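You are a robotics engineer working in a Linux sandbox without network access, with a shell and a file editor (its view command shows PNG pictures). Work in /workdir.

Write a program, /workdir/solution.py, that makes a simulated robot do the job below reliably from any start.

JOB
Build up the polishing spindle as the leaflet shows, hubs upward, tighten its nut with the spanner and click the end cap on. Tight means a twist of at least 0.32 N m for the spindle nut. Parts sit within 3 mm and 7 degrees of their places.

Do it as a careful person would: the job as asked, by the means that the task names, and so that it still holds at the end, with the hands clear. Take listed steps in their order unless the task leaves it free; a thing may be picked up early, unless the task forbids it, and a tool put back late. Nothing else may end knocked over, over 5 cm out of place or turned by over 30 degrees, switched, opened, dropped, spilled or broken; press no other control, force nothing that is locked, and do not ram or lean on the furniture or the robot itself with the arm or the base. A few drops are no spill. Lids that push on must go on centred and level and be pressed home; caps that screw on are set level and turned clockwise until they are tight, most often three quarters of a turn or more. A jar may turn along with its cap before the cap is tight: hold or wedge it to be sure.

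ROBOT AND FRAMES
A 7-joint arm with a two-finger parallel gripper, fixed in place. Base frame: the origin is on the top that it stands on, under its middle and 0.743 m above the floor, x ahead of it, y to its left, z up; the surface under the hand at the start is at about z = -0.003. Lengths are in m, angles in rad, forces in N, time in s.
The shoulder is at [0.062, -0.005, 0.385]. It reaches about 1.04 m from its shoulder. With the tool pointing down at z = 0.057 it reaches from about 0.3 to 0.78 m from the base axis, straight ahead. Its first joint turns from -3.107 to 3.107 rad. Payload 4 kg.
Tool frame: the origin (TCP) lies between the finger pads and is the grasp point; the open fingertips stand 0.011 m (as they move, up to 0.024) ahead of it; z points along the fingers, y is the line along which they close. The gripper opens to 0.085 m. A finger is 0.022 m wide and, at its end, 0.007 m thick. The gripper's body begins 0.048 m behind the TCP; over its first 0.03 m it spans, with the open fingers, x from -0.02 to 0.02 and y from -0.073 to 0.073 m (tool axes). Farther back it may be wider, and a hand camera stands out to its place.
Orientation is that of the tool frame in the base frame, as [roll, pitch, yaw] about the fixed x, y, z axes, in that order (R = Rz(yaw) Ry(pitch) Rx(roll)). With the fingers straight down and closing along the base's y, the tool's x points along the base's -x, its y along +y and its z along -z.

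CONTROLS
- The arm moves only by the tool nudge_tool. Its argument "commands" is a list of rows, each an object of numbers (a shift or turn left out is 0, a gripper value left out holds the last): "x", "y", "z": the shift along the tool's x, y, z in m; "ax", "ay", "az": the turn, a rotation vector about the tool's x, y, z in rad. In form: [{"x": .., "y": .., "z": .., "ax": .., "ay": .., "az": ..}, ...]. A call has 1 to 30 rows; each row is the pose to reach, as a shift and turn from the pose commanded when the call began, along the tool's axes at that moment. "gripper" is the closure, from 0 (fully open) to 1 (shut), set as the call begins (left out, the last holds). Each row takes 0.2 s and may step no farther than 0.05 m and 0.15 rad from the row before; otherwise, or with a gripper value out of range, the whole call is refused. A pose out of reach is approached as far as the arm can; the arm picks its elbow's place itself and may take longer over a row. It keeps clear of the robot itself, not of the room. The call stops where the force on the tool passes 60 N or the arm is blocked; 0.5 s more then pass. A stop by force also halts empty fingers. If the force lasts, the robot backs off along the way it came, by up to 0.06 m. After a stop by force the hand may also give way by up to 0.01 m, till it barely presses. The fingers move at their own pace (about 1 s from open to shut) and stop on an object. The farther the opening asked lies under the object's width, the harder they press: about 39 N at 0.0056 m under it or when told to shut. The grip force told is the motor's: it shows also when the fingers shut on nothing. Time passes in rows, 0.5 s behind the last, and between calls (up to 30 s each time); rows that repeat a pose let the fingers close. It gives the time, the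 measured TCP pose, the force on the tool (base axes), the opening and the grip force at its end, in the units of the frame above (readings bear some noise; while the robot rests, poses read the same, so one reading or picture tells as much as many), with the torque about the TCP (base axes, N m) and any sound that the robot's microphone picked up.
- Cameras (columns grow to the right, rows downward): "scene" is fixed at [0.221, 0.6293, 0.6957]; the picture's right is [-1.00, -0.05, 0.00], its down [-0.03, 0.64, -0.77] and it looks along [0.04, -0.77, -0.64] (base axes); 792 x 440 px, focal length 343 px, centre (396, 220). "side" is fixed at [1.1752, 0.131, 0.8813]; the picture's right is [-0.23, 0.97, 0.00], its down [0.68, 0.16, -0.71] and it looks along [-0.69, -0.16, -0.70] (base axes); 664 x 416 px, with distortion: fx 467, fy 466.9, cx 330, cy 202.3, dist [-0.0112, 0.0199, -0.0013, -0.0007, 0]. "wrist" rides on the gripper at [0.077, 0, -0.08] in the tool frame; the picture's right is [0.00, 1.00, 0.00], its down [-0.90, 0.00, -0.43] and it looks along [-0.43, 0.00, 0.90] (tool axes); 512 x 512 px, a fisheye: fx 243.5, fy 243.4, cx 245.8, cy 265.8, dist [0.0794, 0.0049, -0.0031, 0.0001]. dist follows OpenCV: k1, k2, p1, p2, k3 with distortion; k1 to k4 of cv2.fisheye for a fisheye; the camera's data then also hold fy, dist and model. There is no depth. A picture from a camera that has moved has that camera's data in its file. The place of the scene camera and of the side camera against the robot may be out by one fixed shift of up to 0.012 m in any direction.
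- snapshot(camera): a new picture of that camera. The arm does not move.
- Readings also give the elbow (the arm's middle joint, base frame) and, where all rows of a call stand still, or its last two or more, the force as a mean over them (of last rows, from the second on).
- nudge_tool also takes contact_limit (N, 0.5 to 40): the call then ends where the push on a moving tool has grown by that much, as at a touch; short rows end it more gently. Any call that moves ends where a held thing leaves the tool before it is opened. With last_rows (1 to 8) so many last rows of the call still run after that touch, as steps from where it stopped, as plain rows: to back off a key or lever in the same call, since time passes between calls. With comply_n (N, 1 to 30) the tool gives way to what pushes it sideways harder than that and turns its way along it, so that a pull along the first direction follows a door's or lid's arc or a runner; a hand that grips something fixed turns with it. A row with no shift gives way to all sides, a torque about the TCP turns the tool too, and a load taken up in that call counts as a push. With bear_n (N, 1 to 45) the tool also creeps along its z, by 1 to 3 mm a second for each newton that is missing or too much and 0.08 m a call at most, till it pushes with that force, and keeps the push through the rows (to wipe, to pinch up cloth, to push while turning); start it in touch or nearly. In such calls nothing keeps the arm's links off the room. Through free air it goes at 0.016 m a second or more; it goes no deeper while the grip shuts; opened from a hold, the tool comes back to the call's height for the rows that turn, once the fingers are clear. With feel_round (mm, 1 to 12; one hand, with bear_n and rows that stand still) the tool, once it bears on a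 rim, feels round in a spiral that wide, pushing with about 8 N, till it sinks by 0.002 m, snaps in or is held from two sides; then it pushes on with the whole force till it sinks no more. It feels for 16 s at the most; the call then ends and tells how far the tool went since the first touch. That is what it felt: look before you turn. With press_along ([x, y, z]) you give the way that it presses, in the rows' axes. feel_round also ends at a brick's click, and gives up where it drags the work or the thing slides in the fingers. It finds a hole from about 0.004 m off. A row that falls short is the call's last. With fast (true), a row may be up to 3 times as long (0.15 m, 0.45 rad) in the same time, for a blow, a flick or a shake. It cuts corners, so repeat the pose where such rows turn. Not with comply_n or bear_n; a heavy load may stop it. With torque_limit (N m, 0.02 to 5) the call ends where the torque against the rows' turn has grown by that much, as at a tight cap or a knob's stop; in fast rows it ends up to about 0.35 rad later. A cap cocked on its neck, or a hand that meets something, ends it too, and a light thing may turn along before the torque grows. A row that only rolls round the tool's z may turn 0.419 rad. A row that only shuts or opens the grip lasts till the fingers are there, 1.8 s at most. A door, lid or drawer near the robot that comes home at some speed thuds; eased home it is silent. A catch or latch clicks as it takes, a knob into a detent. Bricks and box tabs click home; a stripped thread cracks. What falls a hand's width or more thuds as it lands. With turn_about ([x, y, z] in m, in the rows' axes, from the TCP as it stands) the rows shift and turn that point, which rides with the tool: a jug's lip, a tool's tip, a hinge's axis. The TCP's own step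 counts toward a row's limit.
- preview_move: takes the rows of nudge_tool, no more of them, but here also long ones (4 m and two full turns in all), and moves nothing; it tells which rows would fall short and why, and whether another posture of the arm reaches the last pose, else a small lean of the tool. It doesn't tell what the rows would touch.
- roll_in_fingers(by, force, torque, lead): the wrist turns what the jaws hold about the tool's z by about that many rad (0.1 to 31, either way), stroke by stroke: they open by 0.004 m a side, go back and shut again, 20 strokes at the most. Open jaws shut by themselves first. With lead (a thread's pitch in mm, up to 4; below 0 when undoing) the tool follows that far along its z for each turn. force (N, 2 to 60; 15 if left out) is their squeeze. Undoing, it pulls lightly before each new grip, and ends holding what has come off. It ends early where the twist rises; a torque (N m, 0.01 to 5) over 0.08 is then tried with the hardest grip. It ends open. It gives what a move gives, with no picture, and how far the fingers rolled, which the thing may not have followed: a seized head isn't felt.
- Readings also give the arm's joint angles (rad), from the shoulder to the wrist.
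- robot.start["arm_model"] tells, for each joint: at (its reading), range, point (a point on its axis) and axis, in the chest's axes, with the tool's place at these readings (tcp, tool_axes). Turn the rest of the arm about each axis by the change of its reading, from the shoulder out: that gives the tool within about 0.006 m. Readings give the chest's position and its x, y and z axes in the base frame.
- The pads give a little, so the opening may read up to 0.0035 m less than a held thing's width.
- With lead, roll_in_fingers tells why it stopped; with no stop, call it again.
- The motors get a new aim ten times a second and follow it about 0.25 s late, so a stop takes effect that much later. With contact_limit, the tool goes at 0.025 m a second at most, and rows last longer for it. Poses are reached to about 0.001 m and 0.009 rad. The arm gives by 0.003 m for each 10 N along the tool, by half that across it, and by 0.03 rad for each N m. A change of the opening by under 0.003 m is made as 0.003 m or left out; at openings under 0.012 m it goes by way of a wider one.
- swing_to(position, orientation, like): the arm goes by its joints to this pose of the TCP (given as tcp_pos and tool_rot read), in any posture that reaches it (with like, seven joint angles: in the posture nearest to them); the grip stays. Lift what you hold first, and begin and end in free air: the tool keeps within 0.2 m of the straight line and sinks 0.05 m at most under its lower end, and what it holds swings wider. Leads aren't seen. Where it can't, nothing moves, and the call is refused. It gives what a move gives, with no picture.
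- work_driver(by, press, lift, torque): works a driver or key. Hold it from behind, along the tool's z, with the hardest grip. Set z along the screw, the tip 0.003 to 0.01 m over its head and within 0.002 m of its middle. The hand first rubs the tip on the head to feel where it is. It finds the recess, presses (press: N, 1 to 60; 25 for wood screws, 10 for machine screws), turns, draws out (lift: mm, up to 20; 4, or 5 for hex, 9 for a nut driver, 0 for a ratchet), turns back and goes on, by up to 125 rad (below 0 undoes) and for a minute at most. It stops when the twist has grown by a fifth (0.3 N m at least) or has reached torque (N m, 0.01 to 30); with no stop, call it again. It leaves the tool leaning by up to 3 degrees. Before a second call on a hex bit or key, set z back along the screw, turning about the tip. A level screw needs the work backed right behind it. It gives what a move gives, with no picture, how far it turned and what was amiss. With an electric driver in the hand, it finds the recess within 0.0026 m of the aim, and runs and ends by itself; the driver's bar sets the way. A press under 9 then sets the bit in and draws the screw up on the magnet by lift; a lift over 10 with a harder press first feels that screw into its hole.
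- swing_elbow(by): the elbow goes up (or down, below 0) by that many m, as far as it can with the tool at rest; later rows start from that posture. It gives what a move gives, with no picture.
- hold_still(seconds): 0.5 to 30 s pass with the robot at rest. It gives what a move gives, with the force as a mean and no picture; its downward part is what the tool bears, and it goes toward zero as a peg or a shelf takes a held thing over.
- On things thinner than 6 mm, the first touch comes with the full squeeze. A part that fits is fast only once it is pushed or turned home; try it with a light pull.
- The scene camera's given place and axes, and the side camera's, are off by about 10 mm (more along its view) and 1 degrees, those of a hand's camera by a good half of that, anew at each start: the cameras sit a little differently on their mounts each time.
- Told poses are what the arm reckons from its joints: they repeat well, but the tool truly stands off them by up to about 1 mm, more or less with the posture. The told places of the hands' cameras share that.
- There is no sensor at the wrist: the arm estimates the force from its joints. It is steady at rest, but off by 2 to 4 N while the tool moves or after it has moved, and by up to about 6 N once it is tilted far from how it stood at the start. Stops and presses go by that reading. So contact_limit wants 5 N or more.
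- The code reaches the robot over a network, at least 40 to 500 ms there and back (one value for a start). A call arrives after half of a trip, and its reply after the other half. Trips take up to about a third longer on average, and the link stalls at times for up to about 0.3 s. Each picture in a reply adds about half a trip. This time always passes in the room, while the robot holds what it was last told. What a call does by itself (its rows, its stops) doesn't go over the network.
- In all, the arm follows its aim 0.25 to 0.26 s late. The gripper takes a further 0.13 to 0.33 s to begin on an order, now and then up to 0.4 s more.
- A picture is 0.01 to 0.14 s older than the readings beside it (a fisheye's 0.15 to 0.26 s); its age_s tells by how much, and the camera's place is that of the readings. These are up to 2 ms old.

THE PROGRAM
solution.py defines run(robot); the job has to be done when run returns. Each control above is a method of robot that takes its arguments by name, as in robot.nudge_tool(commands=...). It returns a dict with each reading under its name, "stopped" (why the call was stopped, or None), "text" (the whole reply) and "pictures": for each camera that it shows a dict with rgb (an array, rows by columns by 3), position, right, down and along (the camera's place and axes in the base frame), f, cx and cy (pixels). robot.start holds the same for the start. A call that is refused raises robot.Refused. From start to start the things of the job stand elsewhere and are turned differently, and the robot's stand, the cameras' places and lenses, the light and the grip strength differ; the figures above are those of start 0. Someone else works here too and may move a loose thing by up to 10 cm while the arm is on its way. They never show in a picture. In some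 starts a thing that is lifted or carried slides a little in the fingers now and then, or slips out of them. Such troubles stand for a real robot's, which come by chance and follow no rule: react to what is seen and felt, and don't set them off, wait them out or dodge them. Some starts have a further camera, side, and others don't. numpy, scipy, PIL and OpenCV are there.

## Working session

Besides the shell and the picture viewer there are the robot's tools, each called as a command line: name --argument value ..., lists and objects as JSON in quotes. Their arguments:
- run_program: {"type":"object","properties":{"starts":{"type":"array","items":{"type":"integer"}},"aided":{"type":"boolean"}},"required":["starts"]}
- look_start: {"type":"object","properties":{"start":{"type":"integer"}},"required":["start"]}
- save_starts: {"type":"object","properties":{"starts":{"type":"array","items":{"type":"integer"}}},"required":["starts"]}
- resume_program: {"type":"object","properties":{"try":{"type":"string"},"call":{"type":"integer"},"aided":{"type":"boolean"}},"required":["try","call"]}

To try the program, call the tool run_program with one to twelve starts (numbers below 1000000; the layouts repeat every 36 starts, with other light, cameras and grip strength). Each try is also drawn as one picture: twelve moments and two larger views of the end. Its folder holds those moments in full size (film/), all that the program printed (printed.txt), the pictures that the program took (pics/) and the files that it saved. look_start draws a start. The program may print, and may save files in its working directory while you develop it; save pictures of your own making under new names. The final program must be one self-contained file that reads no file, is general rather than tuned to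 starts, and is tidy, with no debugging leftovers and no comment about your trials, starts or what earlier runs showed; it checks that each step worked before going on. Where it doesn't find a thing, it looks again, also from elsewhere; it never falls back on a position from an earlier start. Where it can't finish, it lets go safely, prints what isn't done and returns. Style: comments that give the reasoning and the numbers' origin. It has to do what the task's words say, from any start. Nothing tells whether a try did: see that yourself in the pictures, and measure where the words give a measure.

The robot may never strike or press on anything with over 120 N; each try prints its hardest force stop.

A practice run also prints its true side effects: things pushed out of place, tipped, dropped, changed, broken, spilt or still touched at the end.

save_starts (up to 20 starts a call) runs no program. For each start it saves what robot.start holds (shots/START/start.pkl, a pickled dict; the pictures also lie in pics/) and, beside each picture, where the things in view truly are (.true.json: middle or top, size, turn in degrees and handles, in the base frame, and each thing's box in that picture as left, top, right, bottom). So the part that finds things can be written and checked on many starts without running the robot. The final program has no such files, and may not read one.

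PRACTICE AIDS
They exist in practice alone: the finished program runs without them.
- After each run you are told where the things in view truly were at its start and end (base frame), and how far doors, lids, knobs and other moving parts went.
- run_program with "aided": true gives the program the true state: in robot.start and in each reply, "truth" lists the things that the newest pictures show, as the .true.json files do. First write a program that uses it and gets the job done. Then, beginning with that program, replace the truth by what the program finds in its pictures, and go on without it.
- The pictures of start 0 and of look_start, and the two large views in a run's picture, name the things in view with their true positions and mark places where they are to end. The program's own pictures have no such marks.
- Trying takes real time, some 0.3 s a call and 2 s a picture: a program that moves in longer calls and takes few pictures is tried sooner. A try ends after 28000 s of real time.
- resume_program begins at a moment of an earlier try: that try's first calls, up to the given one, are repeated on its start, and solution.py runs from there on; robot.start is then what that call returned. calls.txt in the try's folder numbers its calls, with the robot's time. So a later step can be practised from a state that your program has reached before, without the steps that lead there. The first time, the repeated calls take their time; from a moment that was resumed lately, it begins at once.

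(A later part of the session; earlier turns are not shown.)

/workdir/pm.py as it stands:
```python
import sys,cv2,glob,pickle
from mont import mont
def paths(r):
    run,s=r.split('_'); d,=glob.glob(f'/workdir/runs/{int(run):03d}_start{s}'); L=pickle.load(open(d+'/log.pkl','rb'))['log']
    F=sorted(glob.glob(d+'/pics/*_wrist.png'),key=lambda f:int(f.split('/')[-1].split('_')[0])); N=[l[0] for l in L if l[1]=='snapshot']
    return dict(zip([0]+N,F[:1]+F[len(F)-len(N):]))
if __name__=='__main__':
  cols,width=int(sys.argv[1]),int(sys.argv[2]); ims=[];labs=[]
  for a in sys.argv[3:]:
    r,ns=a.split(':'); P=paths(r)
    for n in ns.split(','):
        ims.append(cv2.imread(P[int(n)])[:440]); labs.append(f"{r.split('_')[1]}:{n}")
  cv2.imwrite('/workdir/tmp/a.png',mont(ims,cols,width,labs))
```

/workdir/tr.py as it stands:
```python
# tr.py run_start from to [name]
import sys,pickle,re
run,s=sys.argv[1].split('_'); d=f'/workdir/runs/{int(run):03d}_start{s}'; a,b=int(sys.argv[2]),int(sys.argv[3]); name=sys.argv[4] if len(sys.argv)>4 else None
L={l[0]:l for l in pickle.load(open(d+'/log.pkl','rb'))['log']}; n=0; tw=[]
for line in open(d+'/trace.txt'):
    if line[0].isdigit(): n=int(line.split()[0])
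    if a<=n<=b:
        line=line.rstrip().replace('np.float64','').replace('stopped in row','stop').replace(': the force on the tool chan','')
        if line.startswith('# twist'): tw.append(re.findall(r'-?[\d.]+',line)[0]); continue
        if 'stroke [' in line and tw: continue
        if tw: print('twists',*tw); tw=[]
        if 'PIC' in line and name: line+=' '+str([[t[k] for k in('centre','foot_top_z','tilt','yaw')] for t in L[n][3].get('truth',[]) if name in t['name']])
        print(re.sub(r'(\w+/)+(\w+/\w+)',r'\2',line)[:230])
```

```bash
cd /workdir/dev; cat replay.py; python ../tr.py 37_19 958 990 spanner | cut -c1-170
```

```text
# replay(run) -> module namespace and a robot that serves the logged replies
import sys,pickle,json,cv2,os,numpy as np
sys.path.insert(0,'/workdir')
from pm import paths
class End(BaseException): pass
class Rob:
    class Refused(Exception): pass
    def __init__(s,r,stop):
        run,n=r.split('_'); s.dir=f'/workdir/runs/{int(run):03d}_start{n}'; D=pickle.load(open(s.dir+'/log.pkl','rb')); s.L=D['log']; s.P=paths(r); s.i=0; s.stop=stop
        s.start=dict(D['start'],pictures=s.pic(0))
    def pic(s,n):
        d=json.load(open(s.P[n][:-4]+'.json')); d['rgb']=cv2.imread(s.P[n])[...,::-1].copy(); return {'wrist':d}
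    def __getattr__(s,name):
        def f(**k):
            if s.i>=min(len(s.L),s.stop): raise End()
            n,nm,st,r,kk=s.L[s.i]
            if name=='swing_to' and (nm!=name or np.abs(np.array(k['position'])-kk['position']).max()>.003): raise s.Refused('replay')
            if nm!=name: print('diverged at',n,nm,name); raise End()
            s.i+=1; return dict(r,pictures=s.pic(n)) if name=='snapshot' else r
        return f
def replay(r,stop=10**9,prog=None,patch=None):
    rob=Rob(r,stop); G={'__name__':'sol'}; exec(compile(open(prog or rob.dir+'/solution.py').read(),'sol','exec'),G)
    if patch: patch(G)
    try: G['_run'](G['Proxy'](rob))
    except End: pass
    return G,G['_J'][0]
958 2174 tighten/stroke [471.4 -131.3 244.0] F[4 -1 -2] o18.0
twists 0.83 0.83 0.72 0.72 0.78 0.78 0.54 0.54
965 2196 swing/swing_toward [686.8 -45.5 327.4] F[0 -1 0] o18.0
966 2198 swing/swing_toward [642.6 -0.9 342.7] F[1 2 0] o0.0 the held thing left the tool; the commanded p heard: thud
## Trying to tighten the nut and put the spanner back: it slipped out of the fingers.
967 2200 look/jaws [643.6 -5.0 341.4] F[1 1 0] o85.3
968 2205 swing/swing_toward [753.8 79.3 359.4] F[4 1 2] o85.3
969 2208 swing/swing_toward [599.4 -43.3 292.4] F[3 -0 1] o85.3
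971 PIC look/picture [[[0.642, 0.003, 0.002], [-0.005, 0.009], 1, -47.0]]
972 2213 swing/swing_toward [611.6 -81.1 310.1] F[-0 1 -1] o85.3
973 2215 swing/swing_toward [616.5 -173.6 202.3] F[2 0 1] o85.3
975 PIC look/picture [[[0.642, 0.003, 0.002], [-0.005, 0.009], 1, -47.0]]
# find_spanner Spanner(middle=array([ 0.6436, -0.005 ,  0.0118]), way=(2.3081979357625007), score=(0.3874648321609255))
976 2220 slide_rest/jaws [616.6 -173.1 202.5] F[2 0 1] o35.7
## Trying to tighten the nut and put the spanner back: there is no clear way for the arm.
977 2222 look/jaws [616.6 -173.2 202.5] F[2 0 1] o85.3
978 2225 swing/swing_toward [673.3 -57.6 202.3] F[1 1 0] o85.3
980 PIC look/picture [[[0.642, 0.003, 0.002], [-0.005, 0.009], 1, -47.0]]
# find_spanner Spanner(middle=array([ 0.6436, -0.0013,  0.0118]), way=(2.303834612632515), score=(0.33938416330794074))
981 2230 slide_rest/jaws [673.3 -57.8 202.1] F[1 0 0] o36.4
## Trying to tighten the nut and put the spanner back: there is no clear way for the arm.
# persist ('tighten the nut and put the spanner back', False, 981)
982 2232 look/jaws [673.3 -57.8 202.0] F[1 0 0] o85.3
983 2235 swing/swing_toward [565.7 -287.4 341.9] F[3 2 2] o85.3
985 PIC look/picture []
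## Not done: tighten the nut and put the spanner back; put the spanner's rest back; set the cap on the tip; click the cap home.
```

View /workdir/runs/037_start26/film.png

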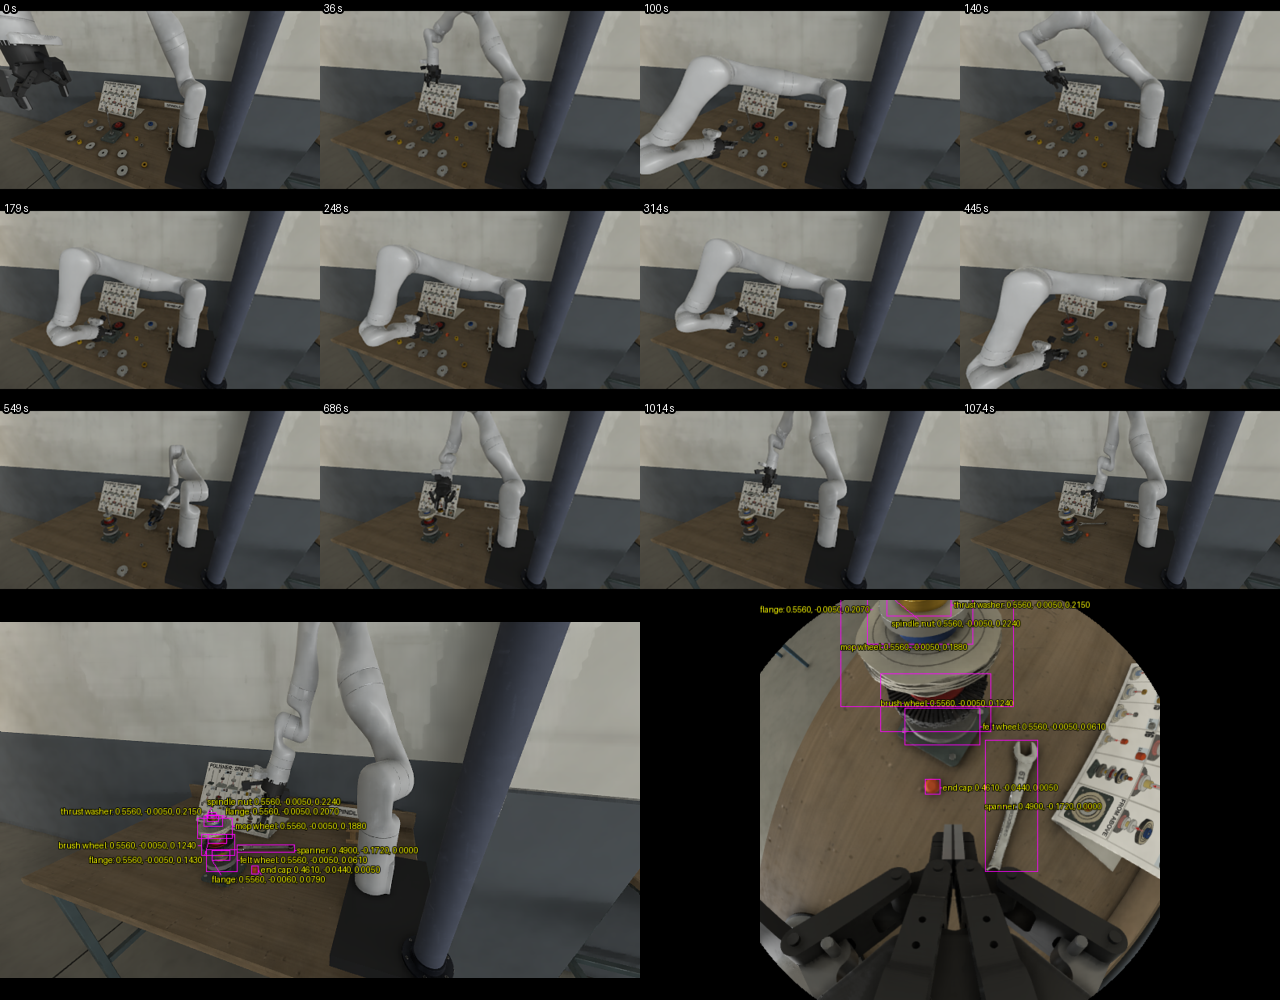

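```bash
cd /workdir; wc -l src/*; cat src/00_head* src/05_things* src/10_kin* src/12_hand*
```

```text
   75 src/00_head.py
   55 src/05_things.py
   67 src/10_kin.py
  130 src/12_hand.py
  175 src/20_view.py
  206 src/25_find.py
  238 src/40_room.py
  204 src/50_eyes.py
  284 src/60_parts.py
  261 src/70_spanner.py
   71 src/80_job.py
 1766 total
"""Build up the polishing spindle, tighten its nut with the spanner, click the cap on."""
from collections import namedtuple

import cv2
import numpy as np
from scipy import ndimage
from scipy.optimize import least_squares
from scipy.spatial.transform import Rotation

UP = np.array([0.0, 0.0, 1.0])
OPEN = 0.0855      # the jaws' opening at a closure of 0


class Trouble(Exception):
    """A step did not work out."""


class Slipped(Trouble):
    """What the hand held has left it."""


# ---------------------------------------------------------------- geometry

def turn(vector):
    """Rotation matrix (or a stack of them) of a rotation vector."""
    return Rotation.from_rotvec(vector).as_matrix()


def turned(matrices, vectors):
    """Each vector turned by its own matrix."""
    return np.einsum("nij,nj->ni", matrices, vectors)


def turn_vector(matrix):
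    return Rotation.from_matrix(matrix).as_rotvec()


def about(axis, angle):
    """Rotation about coordinate axis 0, 1 or 2; angle may be an array."""
    return turn(np.multiply.outer(angle, np.eye(3)[axis]))


def level(angle):
    """Level unit vector(s) with this bearing."""
    angle = np.asarray(angle, float)
    return np.stack([np.cos(angle), np.sin(angle), 0 * angle], -1)


def bearing(vector):
    return np.arctan2(vector[..., 1], vector[..., 0])


def length(vector):
    return np.linalg.norm(vector, axis=-1)


def apart(a, b):
    """Distance as seen from above."""
    return length(np.asarray(a)[..., :2] - np.asarray(b)[..., :2])


def wrap(angle, period=2 * np.pi):
    return (angle + period / 2) % period - period / 2


def at_height(point, z):
    return np.array([point[0], point[1], z])


def hand_axes(heading, lean):
    """Tool axes with level jaws. The camera is on the side of the heading; with lean > 0 the
    fingers point that way too, which brings the camera on top."""
    return about(2, heading) @ about(1, -np.asarray(lean, float)) @ np.diag([1.0, -1.0, -1.0])


# ---------------------------------------------------------------- the things
# Sizes and colours of the kit, as measured in calibrated pictures of the wrist camera.

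# radius, height: the top face, whose side is where the part is gripped (a wheel's hub).
# rim, rim_height: the widest portion. tint: the top's colour against the bench, see View.
Kind = namedtuple("Kind", "name radius height rim rim_height tint")
COLLAR = Kind("shaft collar", 0.019, 0.012, 0.019, 0.012, (-0.9, -0.16, -0.23))
FLANGE = Kind("flange", 0.026, 0.009, 0.026, 0.009, (0.58, -0.15, -0.2))
SPACER = Kind("spacer", 0.012, 0.018, 0.012, 0.018, (0.2, 0.05, 0.85))
WASHER = Kind("thrust washer", 0.015, 0.008, 0.015, 0.008, (0.0, 0.1, 0.78))
FELT = Kind("felt wheel", 0.02, 0.028, 0.048, 0.016, (0.43, 0.07, 0.13))
BRUSH = Kind("brush wheel", 0.02, 0.028, 0.05, 0.016, (-0.09, 0.83, -0.14))
MOP = Kind("mop wheel", 0.02, 0.028, 0.05, 0.016, (-0.04, -0.49, -0.7))
NUT = Kind("spindle nut", 0.0095, 0.010, 0.011, 0.010, (0.3, -0.13, -0.17))
CAP = Kind("end cap", 0.011, 0.019, 0.011, 0.019, (0.0, 0.68, 0.38))
KINDS = [COLLAR, FLANGE, SPACER, WASHER, FELT, BRUSH, MOP, NUT, CAP]
WHEELS = [FELT, BRUSH, MOP]
BORE = 0.0064
SURE = 0.45        # sightings that score less may be look-alikes

# Steps 2 to 14 of the leaflet; 15 is the nut and 16 the cap.
STACK = [COLLAR, FLANGE, FELT, FLANGE, SPACER, FLANGE, BRUSH, FLANGE, SPACER,
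         FLANGE, MOP, FLANGE, WASHER]

# The spindle, with heights over the bench.
PLATE_HALF, PLATE_TOP, PLATE_TINT = 0.055, 0.010, (-0.05, -0.25, -0.19)
BOLT_CIRCLE, BOLT_RADIUS, BOLT_TOP = 0.0594, 0.0052, 0.014
SEAT_RADIUS, SEAT = 0.014, 0.030
THREAD_TOP, NUT_TOP, CAP_FOOT, TIP = 0.233, 0.234, 0.2395, 0.248
PITCH = 0.00175    # the coarse pitch of M12, whose nut is 19 mm across the flats

# The spanner, about the middle of its handle, with x toward the ring and z up.
Spanner = namedtuple("Spanner", "middle way score")      # as it lies; way is the bearing of its ring
SPANNER_HEIGHT = 0.0145            # of that middle over the bench, when it lies on its rest
BAR, BAR_WIDTH, BAR_END = 0.045, 0.012, 0.03      # the rest's two crossbars lie at x = +-BAR
RING, RING_TOP, RING_RADIUS, RING_WALL = 0.1025, 0.0055, 0.012, 0.0027
HANDLE = ([-0.055, 0, 0.06, 0.075], [0.0104, 0.009, 0.008, 0.0084])     # x, and half the width
BALANCE = -0.008                   # x of its centre of weight
SLOT, SLOT_ANGLE = np.array([-0.1012, -0.004, 0]), np.radians(16)      # a nut's place in the open end
SLOT_HALF, JAW_HALF = 0.0099, 0.0042                                    # half the slot's width and depth
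JAW_TIP = np.array([0.012, -SLOT_HALF, 0])                              # the right jaw's, from that place

# The leaflet is a board that leans back from its lower edge.
BOARD_HALF, BOARD_TOP, BOARD_LEAN = 0.21, 0.265, 0.55


class Part:
    """A loose part. place is the middle of its underside, score how sure the sighting is,
    and grain the size of a pixel in it."""

    def __init__(self, kind, place, angle=0.0, score=1.0, grain=0.0):
        self.kind, self.place, self.angle = kind, np.array(place, float), angle
        self.score, self.grain = score, grain


# ---------------------------------------------------------------- the arm

class Kinematics:
    """The arm as robot.start describes it. All methods take stacks of postures or poses."""

    def __init__(self, start):
        model = start["arm_model"]
        chest, axes = np.array(start["chest position"]), np.array(start["chest axes"])
        self.at, self.range = np.array(model["at"]), np.array(model["range"])
        self.points = np.array(model["point"]) @ axes + chest
        self.axes = np.array(model["axis"]) @ axes
        self.axes /= length(self.axes)[:, None]
        self.tcp = np.array(model["tcp"]) @ axes + chest
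        self.tool = turn(turn_vector((np.array(model["tool_axes"]) @ axes).T))
        self.shoulder = at_height(self.points[0], self.points[1, 2])
        self.upper = length(self.points[3] - self.points[1])
        self.fore = length(self.points[5] - self.points[3])
        self.hand = length(self.tcp - self.points[5])

    def forward(self, q):
        """TCP, tool axes, and a point and an axis for each joint."""
        R, shift = np.tile(np.eye(3), (len(q), 1, 1)), np.zeros((len(q), 3))
        points, axes = [], []
        for point, axis, change in zip(self.points, self.axes, (q - self.at).T):
            points.append(R @ point + shift)
            axes.append(R @ axis)
            R = R @ turn(np.outer(change, axis))
            shift = points[-1] - R @ point
        return R @ self.tcp + shift, R @ self.tool, np.stack(points, 1), np.stack(axes, 1)

    def follow(self, q, p, R):
        """The postures nearest to q that reach the poses, and which of them are usable."""
        q = q.copy()
        for _ in range(10):
            tcp, tool, points, axes = self.forward(q)
            error = np.hstack([p - tcp, 0.3 * turn_vector(R @ tool.transpose(0, 2, 1))])
            if np.abs(error).max() < 1e-4:
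                break
            Jt = np.dstack([np.cross(axes, tcp[:, None] - points), 0.3 * axes])
            damped = Jt.transpose(0, 2, 1) @ Jt + 1e-4 * np.eye(6)
            step = (Jt @ np.linalg.solve(damped, error[..., None]))[..., 0]
            q += step / np.maximum(1, np.abs(step).max(1) / 0.4)[:, None]
        # The margin to the joint ends leaves room for corrections made on the spot.
        inside = (q > self.range[:, 0] + 0.07) & (q < self.range[:, 1] - 0.07)
        return q, (length(error) < 1e-3) & inside.all(1)

    def postures(self, p, R, wrist, swivel):
        """Elbow-up postures for the poses. wrist (+1 or -1) is the sign of the wrist's bend, and
        swivel the upper arm's twist, which brings the elbow out to one side."""
        reach = p - self.hand * R[:, :, 2] - self.shoulder
        a, b = self.upper, self.fore
        q = np.zeros((len(p), 7))
        q[:, 2] = swivel
        q[:, 3] = np.arccos(np.clip((length(reach) ** 2 - a * a - b * b) / (2 * a * b), -1, 0.999))
        bend = about(2, -swivel) @ about(1, q[:, 3])
        bent = a * UP + b * bend @ UP
        q[:, 1] = (np.arccos(np.clip(reach[:, 2] / np.hypot(bent[:, 0], bent[:, 2]), -1, 1))
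                   - np.arctan2(bent[:, 0], bent[:, 2]))
        q[:, 0] = wrap(bearing(reach) - bearing(turned(about(1, q[:, 1]), bent)))
        forearm = about(2, q[:, 0]) @ about(1, q[:, 1]) @ bend
        rest = forearm.transpose(0, 2, 1) @ R @ np.diag([-1.0, -1.0, 1.0])
        q[:, 4] = -np.arctan2(wrist * rest[:, 1, 2], wrist * rest[:, 0, 2])
        q[:, 5] = wrist * np.arccos(np.clip(rest[:, 2, 2], -1, 1))
        q[:, 6] = -np.arctan2(wrist * rest[:, 2, 1], -wrist * rest[:, 2, 0])
        return self.follow(q, p, R)


def fingertip(opening):
    """How far the fingertips stand ahead of the TCP (found by touching a flat top)."""
    return np.interp(opening, [0, 0.017, 0.034, 0.051, 0.060, 0.0685, 0.0853],
                     [0.0238, 0.0242, 0.0233, 0.0210, 0.0191, 0.0168, 0.0108])


def box_of_balls(x, y, z, radius):
    """Balls (x, y, z, radius) that fill a box with these spans."""
    def ticks(low, high):
        if high - low <= 2 * radius:
            return [(low + high) / 2]
        return np.linspace(low + radius, high - radius, int(np.ceil((high - low) / (2 * radius))))
    return np.array([(a, b, c, radius) for a in ticks(*x) for b in ticks(*y) for c in ticks(*z)])


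def hand_balls(opening):
    """The hand's outline in tool axes."""
    y, tip = opening / 2, fingertip(opening)
    finger = np.vstack([
        box_of_balls((-0.011, 0.011), (y, y + 0.008), (tip - 0.03, tip), 0.004),
        box_of_balls((-0.008, 0.008), (y + 0.004, y + 0.014), (tip - 0.04, tip - 0.006), 0.005),
        box_of_balls((-0.018, 0.018), (y, y + 0.03), (tip - 0.06, tip - 0.038), 0.011),
        box_of_balls((-0.02, 0.02), (0, 0.063 + y / 4), (-0.09, -0.04), 0.013)])
    return np.vstack([
        finger, finger * [1, -1, 1, 1],
        box_of_balls((-0.056, -0.032), (-0.02, 0.02), (-0.113, -0.075), 0.007),   # rear box
        box_of_balls((0.035, 0.078), (-0.047, 0.047), (-0.162, -0.133), 0.015),   # wrist module
        [(0.083, 0, -0.092, 0.018), (0.055, 0, -0.105, 0.013)],                   # camera, bracket
        [(0, 0, z, 0.043) for z in np.arange(-0.125, -0.3, -0.03)]])


class Arm:
    """The robot's controls, with poses in the base frame."""

    def __init__(self, robot):
        self.robot = robot
        self.kin = Kinematics(robot.start)
        self.reply = robot.start
        self.snapped = False       # whether a catch has been heard to take
        self.aim, self.aim_axes = self.place, self.axes

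    @property
    def place(self):
        return np.array(self.reply["tcp_pos"])

    @property
    def axes(self):
        return Rotation.from_euler("xyz", self.reply["tool_rot"]).as_matrix()

    @property
    def joints(self):
        return np.array(self.reply["joint angles"])

    @property
    def opening(self):
        return self.reply["opening"]

    @property
    def force(self):
        return np.array(self.reply.get("mean force", self.reply["wrist_force"]))

    def call(self, control, **arguments):
        """A control after which the tool's aim is simply where it stands."""
        self.reply = getattr(self.robot, control)(**arguments)
        self.aim, self.aim_axes = self.place, self.axes
        self.snapped |= "heard: snap" in self.reply["text"]
        if "left the tool" in (self.reply["stopped"] or ""):
            raise Slipped("it slipped out of the fingers")
        return self.reply

    def through(self, poses, **options):
        """Run one row for each pose; tells whether it got to the end."""
        for first in range(0, len(poses), 30):
            batch = poses[first:first + 30]
            rows = [dict(zip(("x", "y", "z", "ax", "ay", "az"),
                             np.r_[(p - self.aim) @ self.aim_axes, turn_vector(self.aim_axes.T @ R)].tolist()))
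                    for p, R in batch]
            reply = self.call("nudge_tool", commands=rows, **options)
            if reply["stopped"] or "out of reach" in reply["text"]:
                return False
            if "comply_n" not in options and "bear_n" not in options:
                self.aim, self.aim_axes = batch[-1]
        return True

    def line(self, place, axes=None, step=0.02, rest=0, **options):
        """Go straight to a pose, and stand there for rest rows."""
        way = np.asarray(place, float) - self.aim
        swing = turn_vector(self.aim_axes.T @ (self.aim_axes if axes is None else axes))
        count = int(max(length(way) / step, length(swing) / 0.1)) + 1
        shares = np.minimum(np.arange(1, count + 1 + rest) / count, 1)
        return self.through([(self.aim + s * way, self.aim_axes @ turn(s * swing)) for s in shares], **options)

    def shift(self, way, **options):
        return self.line(self.aim + way, **options)

    def jaws(self, opening):
        self.line(self.aim, gripper=float(np.clip(1 - opening / OPEN, 0, 1)))

    def rest(self):
        self.call("hold_still", seconds=0.5)

    def swing_toward(self, q):
        """Swing as much of the straight way through joint space as swing_to takes; gives that share."""
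        start = self.joints
        span = np.abs(q - start).max()
        for share in [1] + [share for share in (0.7, 0.5, 0.35, 0.2) if share * span > 0.2]:
            way = np.linspace(start, start + share * (q - start), 9)
            tcp, tool, _, _ = self.kin.forward(way)
            # It keeps the tool near the straight line, and would take a way of its own otherwise.
            if length(tcp - np.linspace(tcp[0], tcp[-1], 9)).max() < 0.15:
                try:
                    self.call("swing_to", position=tcp[-1].tolist(), like=way[-1].tolist(),
                              orientation=Rotation.from_matrix(tool[-1]).as_euler("xyz").tolist())
                    return share
                except self.robot.Refused:
                    continue
        # Close to the stand it refuses all swings, but takes rows.
        share = 0.4 / max(span, 0.4)
        return share * self.through(list(zip(*self.kin.forward(np.linspace(start, start + share * (q - start), 16))[:2])))

    def swing(self, q):
        for _ in range(15):
            share = self.swing_toward(q)
            if self.reply["stopped"] or not share:
                break
            if share == 1:
                return
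        raise Trouble("the arm did not get there")
```

```bash
cd /workdir; cat src/40_room* src/50_eyes*
```

```text
# ---------------------------------------------------------------- room to move

def solid(centre, half, top, angle=0.0, rounding=0.0, bottom=-1.0):
    """An upright box, or with half = (0, 0) and a rounding, a cylinder."""
    return (centre[0], centre[1], half[0], half[1], angle, rounding, bottom, top)


# The robot's own stand: plate, pedestal, pole and the column up to the shoulder.
STAND = [solid((0.02, 0.039), (0.105, 0.176), 0.113, bottom=0.07),
         solid((0.04, 0), (0, 0), 0.08, rounding=0.088),
         solid((-0.05, 0.17), (0, 0), 2.0, rounding=0.04)]
COLUMN = solid((0.06, 0), (0, 0), 0.44, rounding=0.06)


def gaps(balls, solids):
    """Least distance between each set of balls (sets, balls, 4) and the solids."""
    least = np.full(len(balls), 1.0)
    x, y, z, radius = np.float32(balls).transpose(2, 0, 1)
    for cx, cy, half_x, half_y, angle, rounding, bottom, top in np.float32(solids):
        c, s = np.cos(angle), np.sin(angle)
        u = np.abs((x - cx) * c + (y - cy) * s) - half_x
        v = np.abs((y - cy) * c - (x - cx) * s) - half_y
        beside = np.hypot(np.maximum(u, 0), np.maximum(v, 0)) - rounding
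        over = np.maximum(z - top, bottom - z)
        least = np.minimum(least, (np.hypot(np.maximum(beside, 0), np.maximum(over, 0)) - radius).min(1))
    return least


def placed(balls, p, R):
    """Balls given in tool axes, at each of the tool's poses."""
    centres = p[:, None] + balls[:, :3] @ R.transpose(0, 2, 1)
    return np.dstack([centres, np.broadcast_to(balls[:, 3], centres.shape[:2])])


def in_sight(spot, cameras, solids, margin=0.0):
    """From which of these places a spot is seen, with a margin (rad) round the line of sight."""
    points = np.linspace(spot, cameras, 60, axis=1)
    return gaps(np.dstack([points, margin * length(points - spot)]), solids) > 0


class Room:
    """What stands where, and ways for the arm between these things."""

    def __init__(self, kin):
        self.kin = kin
        self.z = -0.005            # the bench lies within a centimetre under the base's origin
        self.parts = []
        self.spindle = None        # foot of its axis
        self.plate_angle = 0.0
        self.stack = []            # kinds that are on it
        self.spanner = None
        self.board = None          # middle of the leaflet's lower edge and bearing of its back
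        self.walls = []            # (outward normal, offset)
        self.edges = []            # the same for the bench's four sides
        self.random = np.random.default_rng(0)
        self.setbacks = 0          # in the present step; the more there are, the more the plans vary

    @property
    def stack_top(self):
        return self.spindle[2] + SEAT + sum(kind.height for kind in self.stack)

    def solids(self, but=None, shaft=True, parts=True):
        def disc(place, radius, top):
            return solid(place, (0, 0), top, rounding=radius)

        found = list(STAND)
        if self.spindle is None or self.board is None:       # the tall things may be anywhere
            found.append(solid((0, 0), (2, 2), self.z + BOARD_TOP))
        for part in self.parts:
            if parts and part is not but:
                found.append(disc(part.place, part.kind.rim, part.place[2] + part.kind.rim_height))
                if part.kind in WHEELS:
                    found.append(disc(part.place, part.kind.radius, part.place[2] + part.kind.height))
        if self.spindle is not None:
            found.append(solid(self.spindle, (PLATE_HALF - 0.008,) * 2, self.z + BOLT_TOP, self.plate_angle, 0.008))
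            if shaft:
                found.append(disc(self.spindle, 0.03, self.z + SEAT))
                found.append(disc(self.spindle, 0.006, self.z + TIP))
                tops = self.z + SEAT + np.cumsum([kind.height for kind in self.stack])
                found += [disc(self.spindle, rim, top) for rim, top in
                          {kind.rim: top for kind, top in zip(self.stack, tops)}.items()]
        if self.spanner is not None and self.spanner is not but:
            found.append(solid(self.spanner.middle, (0.11, 0.005), self.z + 0.02, self.spanner.way, 0.016))
            found.append(solid(self.spanner.middle, (0.051, 0.03), self.z + 0.012, self.spanner.way))
        if self.board is not None:
            edge, back = self.board
            for top in np.linspace(0.045, BOARD_TOP, 6):     # steps that cover the slope
                front = (top - 0.045) * BOARD_LEAN - 0.01
                found.append(solid(edge + level(back) * (front + 0.2) / 2,
                                   ((0.2 - front) / 2, BOARD_HALF + 0.015), self.z + top + 0.005, back))
        return found

    def hand_gap(self, p, R, balls, solids):
        return gaps(placed(balls, p, R), solids + [COLUMN])

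    def arm_gap(self, q, solids):
        """Room round the arm's links. The joints are the forearm's thick places; the upper arm
        can only meet the stand's pole, whose solid is as wide as its foot."""
        points = self.kin.forward(q)[2]
        centres = np.hstack([np.linspace(points[:, 1], points[:, 3], 15, axis=1)[:, 5:11],
                             np.linspace(points[:, 3], points[:, 5], 9, axis=1)])
        radii = np.array([0.02] * 6 + [0.072, 0.068, 0.065, 0.056, 0.048, 0.046, 0.047, 0.053, 0.058])
        least = gaps(np.dstack([centres, np.broadcast_to(radii, centres.shape[:2])]), solids + [COLUMN])
        for normal, offset in self.walls + [(-UP, -self.z)]:
            least = np.minimum(least, (offset - centres @ normal - radii).min(1))
        return least

    def gap(self, q, balls, solids):
        """Room round the whole arm, with balls for the hand and what it holds."""
        p, R, _, _ = self.kin.forward(q)
        hand = placed(balls, p, R)
        least = np.minimum(self.arm_gap(q, solids), gaps(hand, solids + [COLUMN]))
        for normal, offset in self.walls + [(-UP, -self.z)]:
            least = np.minimum(least, (offset - hand[..., :3] @ normal - hand[..., 3]).min(1))
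        return least

    def inside_bench(self, points):
        """How far points lie inside the bench's outline."""
        return np.min([offset - points @ normal for normal, offset in self.edges] or
                      [np.ones(points.shape[:-1])], 0)

    def bench_cells(self, step):
        """A grid over the bench."""
        corners = np.array([normal * offset + self.edges[n - 1][0] * self.edges[n - 1][1]
                            for n, (normal, offset) in enumerate(self.edges)])
        x, y = np.meshgrid(*(np.arange(low, high, step) for low, high in zip(corners.min(0)[:2], corners.max(0))))
        return np.dstack([x, y, np.full_like(x, self.z)])

    @property
    def bench_middle(self):
        return at_height(sum(normal * offset for normal, offset in self.edges) / 2, self.z)

    def route(self, start, goal, balls, loaded=False):
        """Postures that lead from start to goal with room to spare, by up to two on the way."""
        kin, solids = self.kin, self.solids()
        ends = np.array([start, goal])
        end_places, end_gaps = kin.forward(ends)[0], self.gap(ends, balls, solids)

        def free(a, b, over_bench):
            rough = kin.forward(np.linspace(a, b, 8))[0]
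            count = int(max(length(np.diff(rough, axis=0)).sum() / 0.015, np.abs(a - b).max() / 0.1)) + 3
            q = np.linspace(a, b, count)
            places = kin.forward(q)[0]
            if over_bench and self.inside_bench(places).min() < min(0.03, *self.inside_bench(end_places)) - 0.01:
                return False
            # 25 mm all round, except near an end that has less itself.
            wanted = np.minimum(0.025, (end_gaps - 0.004 - 0.15 * np.abs(end_gaps)
                                        + 0.08 * length(places[:, None] - end_places)).min(1))
            return all((self.gap(q[part], balls, solids) > wanted[part]).all()
                       for part in (slice(2, None, 4), slice(None)))

        shares, heights = np.meshgrid([0, 0.3, 0.7, 1], [0.16, 0.31, 0.38, 0.48])
        seeds = start + shares.reshape(-1, 1) * (goal - start)
        p, R, _, _ = kin.forward(seeds)
        p[:, 2] = heights.ravel()
        wrist = p - kin.hand * R[:, :, 2] - kin.shoulder
        spare = np.sqrt(np.maximum((0.98 * (kin.upper + kin.fore)) ** 2 - wrist[:, 2] ** 2, 0.01))
        p -= level(bearing(wrist)) * np.maximum(length(wrist[:, :2]) - spare, 0)[:, None]
        raised = kin.follow(seeds, p, R)[0]
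        for attempt, scatter in enumerate((0, 0.15, 0.3, 0, 0.2, 0.4, 0.6)):
            stops = np.clip(raised + self.random.normal(0, 1, raised.shape) * scatter,
                            kin.range[:, 0] + 0.1, kin.range[:, 1] - 0.1)
            nodes = np.vstack([ends, stops[self.gap(stops, balls, solids) > 0.025]])
            places = kin.forward(nodes)[0]
            cost = np.abs(nodes[:, None] - nodes).max(2) + 3 * length(places[:, None] - places) + 0.5
            middle = range(2, len(nodes))
            ways = [(0, 1)] + [(0, a, 1) for a in middle] + [(0, a, b, 1) for a in middle for b in middle if a != b]
            known = {}
            for legs in sorted((list(zip(way, way[1:])) for way in ways), key=lambda legs: sum(cost[l] for l in legs)):
                if not all(known.get(leg, True) for leg in legs):
                    continue
                for a, b in legs:
                    if (a, b) not in known:
                        # What is carried stays over the bench where that can be done.
                        known[a, b] = free(nodes[a], nodes[b], loaded and attempt < 3)
                    if not known[a, b]:
                        break
                else:
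                    return [nodes[b] for _, b in legs]
        return None

    def plans(self, joints, poses, balls, solids, cost=0.0):
        """Ways to go straight through a series of poses, the best first.

        poses is a list of (places, axes), each a stack with one entry for every choice."""
        index = np.tile(np.arange(len(poses[0][0])), 6)
        q, good = map(np.concatenate, zip(*(self.kin.postures(*poses[0], wrist, swivel)
                                            for wrist in (1, -1) for swivel in (0, 0.6, -0.6))))
        index, chain = index[good], q[good][:, None]
        for p, R in poses[1:]:
            if len(index):
                q, good = self.kin.follow(chain[:, -1], p[index], R[index])
                good &= np.abs(q - chain[:, -1]).max(1) < 1.0
                index, chain = index[good], np.concatenate([chain, q[:, None]], 1)[good]
        if not len(index):
            return []
        hand = np.min([self.hand_gap(p, R, balls, solids) for p, R in poses], 0)[index]
        arm = np.min([self.arm_gap(q, solids) for q in chain.transpose(1, 0, 2)], 0)
        margin = np.minimum(chain - self.kin.range[:, 0], self.kin.range[:, 1] - chain)
        # Room counts most, then joints away from their ends and from a stretched arm or wrist.
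        total = (300 * np.maximum(0.012 - hand, 0) + 100 * np.maximum(0.03 - arm, 0)
                 + 4 * np.maximum(0.4 - margin, 0).sum(2).max(1)
                 + 3 * np.maximum(0.4 - np.abs(chain[..., [3, 5]]), 0).sum(2).max(1)
                 + 2 * np.abs(chain[:, 0, 2]) + 0.3 * np.abs(chain[:, 0] - joints).max(1)
                 + (cost + np.zeros(len(poses[0][0])))[index])
        gap = np.minimum(hand, arm - 0.008)
        order = np.argsort(total + 0.6 * self.setbacks * self.random.random(len(total)))
        return [Plan(index[n], chain[n, 0], gap[n], total[n]) for n in order if gap[n] > 0.001]

    def in_the_open(self, view, part):
        """Whether a part can lie at this place and be seen there, with nothing tall before it."""
        top = part.place + part.kind.height * UP
        return self.inside_bench(top) > -0.02 and in_sight(top, view.place[None], self.solids(parts=False))[0]

    def free_spots(self, near, but=None):
        """Bare places within easy reach; the roomy ones near a point come first."""
        cells = self.bench_cells(0.025).reshape(-1, 3)
        cells = cells[(np.abs(apart(cells, self.kin.shoulder) - 0.48) < 0.17) & (self.inside_bench(cells) > 0.08)]
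        room = gaps(np.column_stack([cells, np.zeros(len(cells))])[:, None], self.solids(but))
        return cells[np.argsort(apart(cells, near) - 8 * np.minimum(room, 0.1))]


# index tells which of the choices it is, posture is where it begins, gap the least room on it.
Plan = namedtuple("Plan", "index posture gap cost")


def travel(arm, room, plans, load=None):
    """Go to the beginning of the first plan that can be got to; load is what the hand holds."""
    balls = hand_balls(arm.opening) if load is None else np.vstack([hand_balls(arm.opening), load])
    for plan in plans[:5]:
        way = room.route(arm.joints, plan.posture, balls, load is not None)
        if way:
            for q in way:
                arm.swing(q)
            return plan
    raise Trouble("there is no clear way for the arm")


# ---------------------------------------------------------------- looking round

class Eyes:
    """Looks with the wrist camera and keeps the room's picture of things up to date."""

    def __init__(self, arm, room):
        self.arm, self.room = arm, room
        self.mount = np.zeros(6)
        self.views = [View(arm.robot.start["pictures"]["wrist"], self.mount)]     # of the survey
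        self.camera = (self.views[0].told_place - arm.place) @ arm.axes

    def picture(self):
        self.arm.rest()     # a picture is up to 0.26 s old
        return View(self.arm.robot.snapshot(camera="wrist")["pictures"]["wrist"], self.mount)

    def look(self, spot, distance, heading, lean=0.2):
        """A picture of a spot, from as near to this distance, heading and lean as there is room for."""
        arm, room = self.arm, self.room
        if arm.opening < 0.08:
            arm.jaws(OPEN)
        turns, leans, scales = (a.ravel() for a in np.meshgrid(
            np.radians(np.arange(-180, 180, 20)), [0.2, 0.45, 0.7, 0.9], [0.8, 1, 1.3, 1.7]))
        R = hand_axes(heading + turns, leans)
        # The spot shows between the picture's middle and its upper rim, clear of the fingers.
        sight = about(1, -0.2) @ UP
        p = spot - R @ self.camera - (distance * scales)[:, None] * (R @ sight)
        hidden = ~in_sight(spot, p + R @ self.camera, STAND, 0.35)
        cost = np.abs(turns) + 2 * np.abs(leans - lean) + 3 * np.abs(scales - 1) + 3 * hidden
        plans = room.plans(arm.joints, [(p, R)], hand_balls(OPEN) + [0, 0, 0, 0.02], room.solids(), cost)
        travel(arm, room, [plan for plan in plans if p[plan.index, 2] > room.z + 0.05])
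        return self.picture()

    # -------- the survey at the beginning

    def survey(self):
        """Look the bench over from high up, then the spindle's plate from close by."""
        arm, room = self.arm, self.room

        def add(*wish):
            try:
                self.views.append(self.look(*wish))
            except Trouble as trouble:
                print(f"One view is left out: {trouble}.")

        heading = bearing(arm.axes[:, 0])
        room.edges = find_bench(self.views, room.z)
        for change in (0, -np.sign(arm.joints[6]) * np.pi / 2):
            add(room.bench_middle if room.edges else np.array([0.45, 0, room.z]), 0.55, heading + change)
            room.edges = find_bench(self.views, room.z)
        for change in (0, 1.5, 3.0):
            self.find_furniture()
            along, offset = max(room.edges, key=lambda edge: edge[1] - edge[0] @ room.bench_middle)
            half = along * (offset - along @ room.bench_middle)
            for share in (-0.6, -0.2, 0.2, 0.6):
                add(room.bench_middle + share * half, 0.42, bearing(share * half) + change)
            if self.find_furniture():
                break
        else:
            raise Trouble("the spindle or the leaflet is not to be seen")
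        self.calibrate()
        room.spanner = max(filter(None, (find_spanner(view, room.z) for view in self.views)),
                           key=lambda spanner: spanner.score, default=None)
        heading = bearing(arm.axes[:, 0])
        for n in range(4):
            add(room.spindle, 0.24, heading + n * np.pi / 2, 0.8)
        self.calibrate()

    def find_furniture(self):
        room = self.room
        room.edges = find_bench(self.views, room.z)
        if not room.edges:
            raise Trouble("the bench is not to be seen")
        spots = room.bench_cells(0.03)
        room.board = find_board(self.views, spots[room.inside_bench(spots) > 0.05])
        room.spindle, room.plate_angle = find_plate(self.views, room.bench_cells(0.003), 0.003) or (None, 0.0)
        if room.board is not None:
            # The wall is behind the long side on which the leaflet stands, and the bench has an
            # upstand there. Beyond its ends there may be a pillar.
            halves = [offset - normal @ room.bench_middle for normal, offset in room.edges]
            back = int(halves[1] < halves[0])
            if (room.board[0] + 0.1 * level(room.board[1]) - room.bench_middle) @ room.edges[back][0] < 0:
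                back += 2
            room.walls = [(room.edges[side % 4][0], room.edges[side % 4][1] + beyond)
                          for side, beyond in ((back, -0.04), (back + 1, 0.08), (back + 3, 0.08))]
        return room.board is not None and room.spindle is not None

    def calibrate(self, z_doubt=0.01):
        """Find the camera's mount and the bench's height for which all views put each round part
        at one place. Then take stock of everything anew."""
        room, views = self.room, self.views
        seen = [(n, KINDS.index(part.kind), view.project(part.place + part.kind.height * UP), part.kind.height, part.grain)
                for n, view in enumerate(views) for part in find_parts(view, room.z)
                if part.kind not in (NUT, CAP) and part.score > SURE and part.grain < 0.004]
        if len(seen) < 12:
            raise Trouble("too few parts are to be seen")
        numbers, kinds, uv, heights, grains = map(np.array, zip(*seen))

        def places(x):
            self.mount[:] = x[:6]
            return np.vstack([view.on_level(uv[numbers == n], x[6] + heights[numbers == n, None])[:, :2]
                              for n, view in enumerate(views)])

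        def misfit(x, i, j):
            at = places(x)
            doubt = np.hypot(0.001, 0.3 * np.hypot(grains[i], grains[j]))     # the arm's and the pixels'
            return np.r_[((at[i] - at[j]) / doubt[:, None]).ravel(), x[:6] / 0.01, (x[6] - room.z) / z_doubt]

        x = np.r_[self.mount, room.z]
        for gate in (0.045, 0.015, 0.006):      # like parts lie over 0.05 m apart
            at = places(x)
            pairs = np.nonzero((numbers[:, None] < numbers) & (kinds[:, None] == kinds) & (length(at[:, None] - at) < gate))
            x = least_squares(misfit, x, args=pairs, x_scale=0.001, loss="soft_l1").x
        self.mount[:], room.z = x[:6], x[6]

        self.find_furniture()
        self.find_axis()
        room.parts = []
        for view in views:
            self.note(view)

    def find_axis(self):
        """The spindle stands in the middle of its plate's four bolts."""
        room = self.room
        if room.spindle is None:
            raise Trouble("the spindle is not to be seen")
        for reach in (0.009, 0.004):
            offsets = BOLT_CIRCLE * level(room.plate_angle + np.pi / 4 + np.arange(4) * np.pi / 2)
            seen = []
            for view in self.views:
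                for offset in offsets:
                    bolt = room.spindle + offset + BOLT_TOP * UP
                    if view.sees(bolt)[0] and view.pixel_size(bolt) < 0.002:
                        match = view.match(bolt, circle(BOLT_RADIUS, 24), reach)
                        if quality(match) > 0.55:
                            seen.append((offset, view.on_level(match.pixel, bolt[2]) - bolt, view.pixel_size(bolt)))
            if len(seen) >= 4:
                offset, error, grain = map(np.array, zip(*seen))
                x = least_squares(lambda x: ((error - x[2] * np.cross(UP, offset))[:, :2] - x[:2]).ravel()
                                  / np.repeat(0.7 * grain, 2), np.zeros(3), loss="soft_l1").x
                room.spindle, room.plate_angle = room.spindle + at_height(x, 0), room.plate_angle + x[2]

    # -------- keeping up with what moves

    def note(self, view):
        """Enter the parts that a picture shows, and strike those where it shows bare wood."""
        room = self.room

        def gone(part):
            points = part.place + circle(0.75 * part.kind.rim, 12, part.kind.rim_height)[0]
            return (view.pixel_size(part.place) < 0.25 * part.kind.radius and view.sees(points).all()
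                    and pixels(view.wood, view.project(points)).mean() > 0.8)

        room.parts = [part for part in room.parts if not gone(part)]
        for new in find_parts(view, room.z):
            olds = [old for old in room.parts if apart(old.place, new.place) < max(old.kind.rim, new.kind.rim)]
            # The newer sighting counts unless it is clearly the poorer.
            if (new.score > 0.3 and all(new.score / new.grain > 0.8 * old.score / old.grain for old in olds)
                    and room.in_the_open(view, new)):
                room.parts = [part for part in room.parts if part not in olds] + [new]

    def sweep(self, first_spots):
        """Pictures of these spots, and then of the whole bench, twice over."""
        room = self.room
        cells = room.bench_cells(0.2).reshape(-1, 3)
        spots = list(first_spots)
        for shift in (0.0, 0.1):
            moved = cells + [shift, shift, 0]
            spots += sorted(moved[room.inside_bench(moved) > 0.02], key=lambda cell: apart(cell, self.arm.place))
        for spot in spots:
            try:
                view = self.look(at_height(spot, room.z), 0.3, bearing(spot) + room.random.uniform(-1.5, 1.5))
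            except Trouble:
                continue
            self.note(view)
            yield view

    def find_spanner(self):
        """Look closely where the spanner is thought to be, and then everywhere."""
        room = self.room
        for view in self.sweep([] if room.spanner is None else [room.spanner.middle] * 2):
            spanner = find_spanner(view, room.z)
            if spanner and room.inside_bench(spanner.middle) > 0:
                room.spanner = spanner
                return
        raise Trouble("the spanner is not to be seen")

    def top_of_stack(self, view, kind):
        """How far above its seat a part of this kind is on the spindle; None if it isn't."""
        seat = at_height(self.room.spindle, self.room.stack_top + kind.height)
        # Light differs with the height, so only the hue is held to closely.
        like = view.likeness(kind.tint, np.r_[0.8, 0.1 + 0.3 * np.abs(kind.tint[1:])])
        best = (0.3, None)
        for z in np.arange(seat[2], self.room.z + TIP + kind.height, 0.006):
            top = at_height(seat, z)
            if view.sees(top)[0]:
                match, _ = match_part(view, kind, top, 0.003)
                face = view.project(top + circle((kind.radius + BORE) / 2)[0])
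                score = quality(match) * np.median(pixels(like, face)) ** 0.5
                if score > best[0]:
                    ray = view.ray(match.pixel)
                    best = (score, view.place[2] + ray[2] * apart(view.place, seat) / length(ray[:2]) - seat[2])
        return best[1]
```

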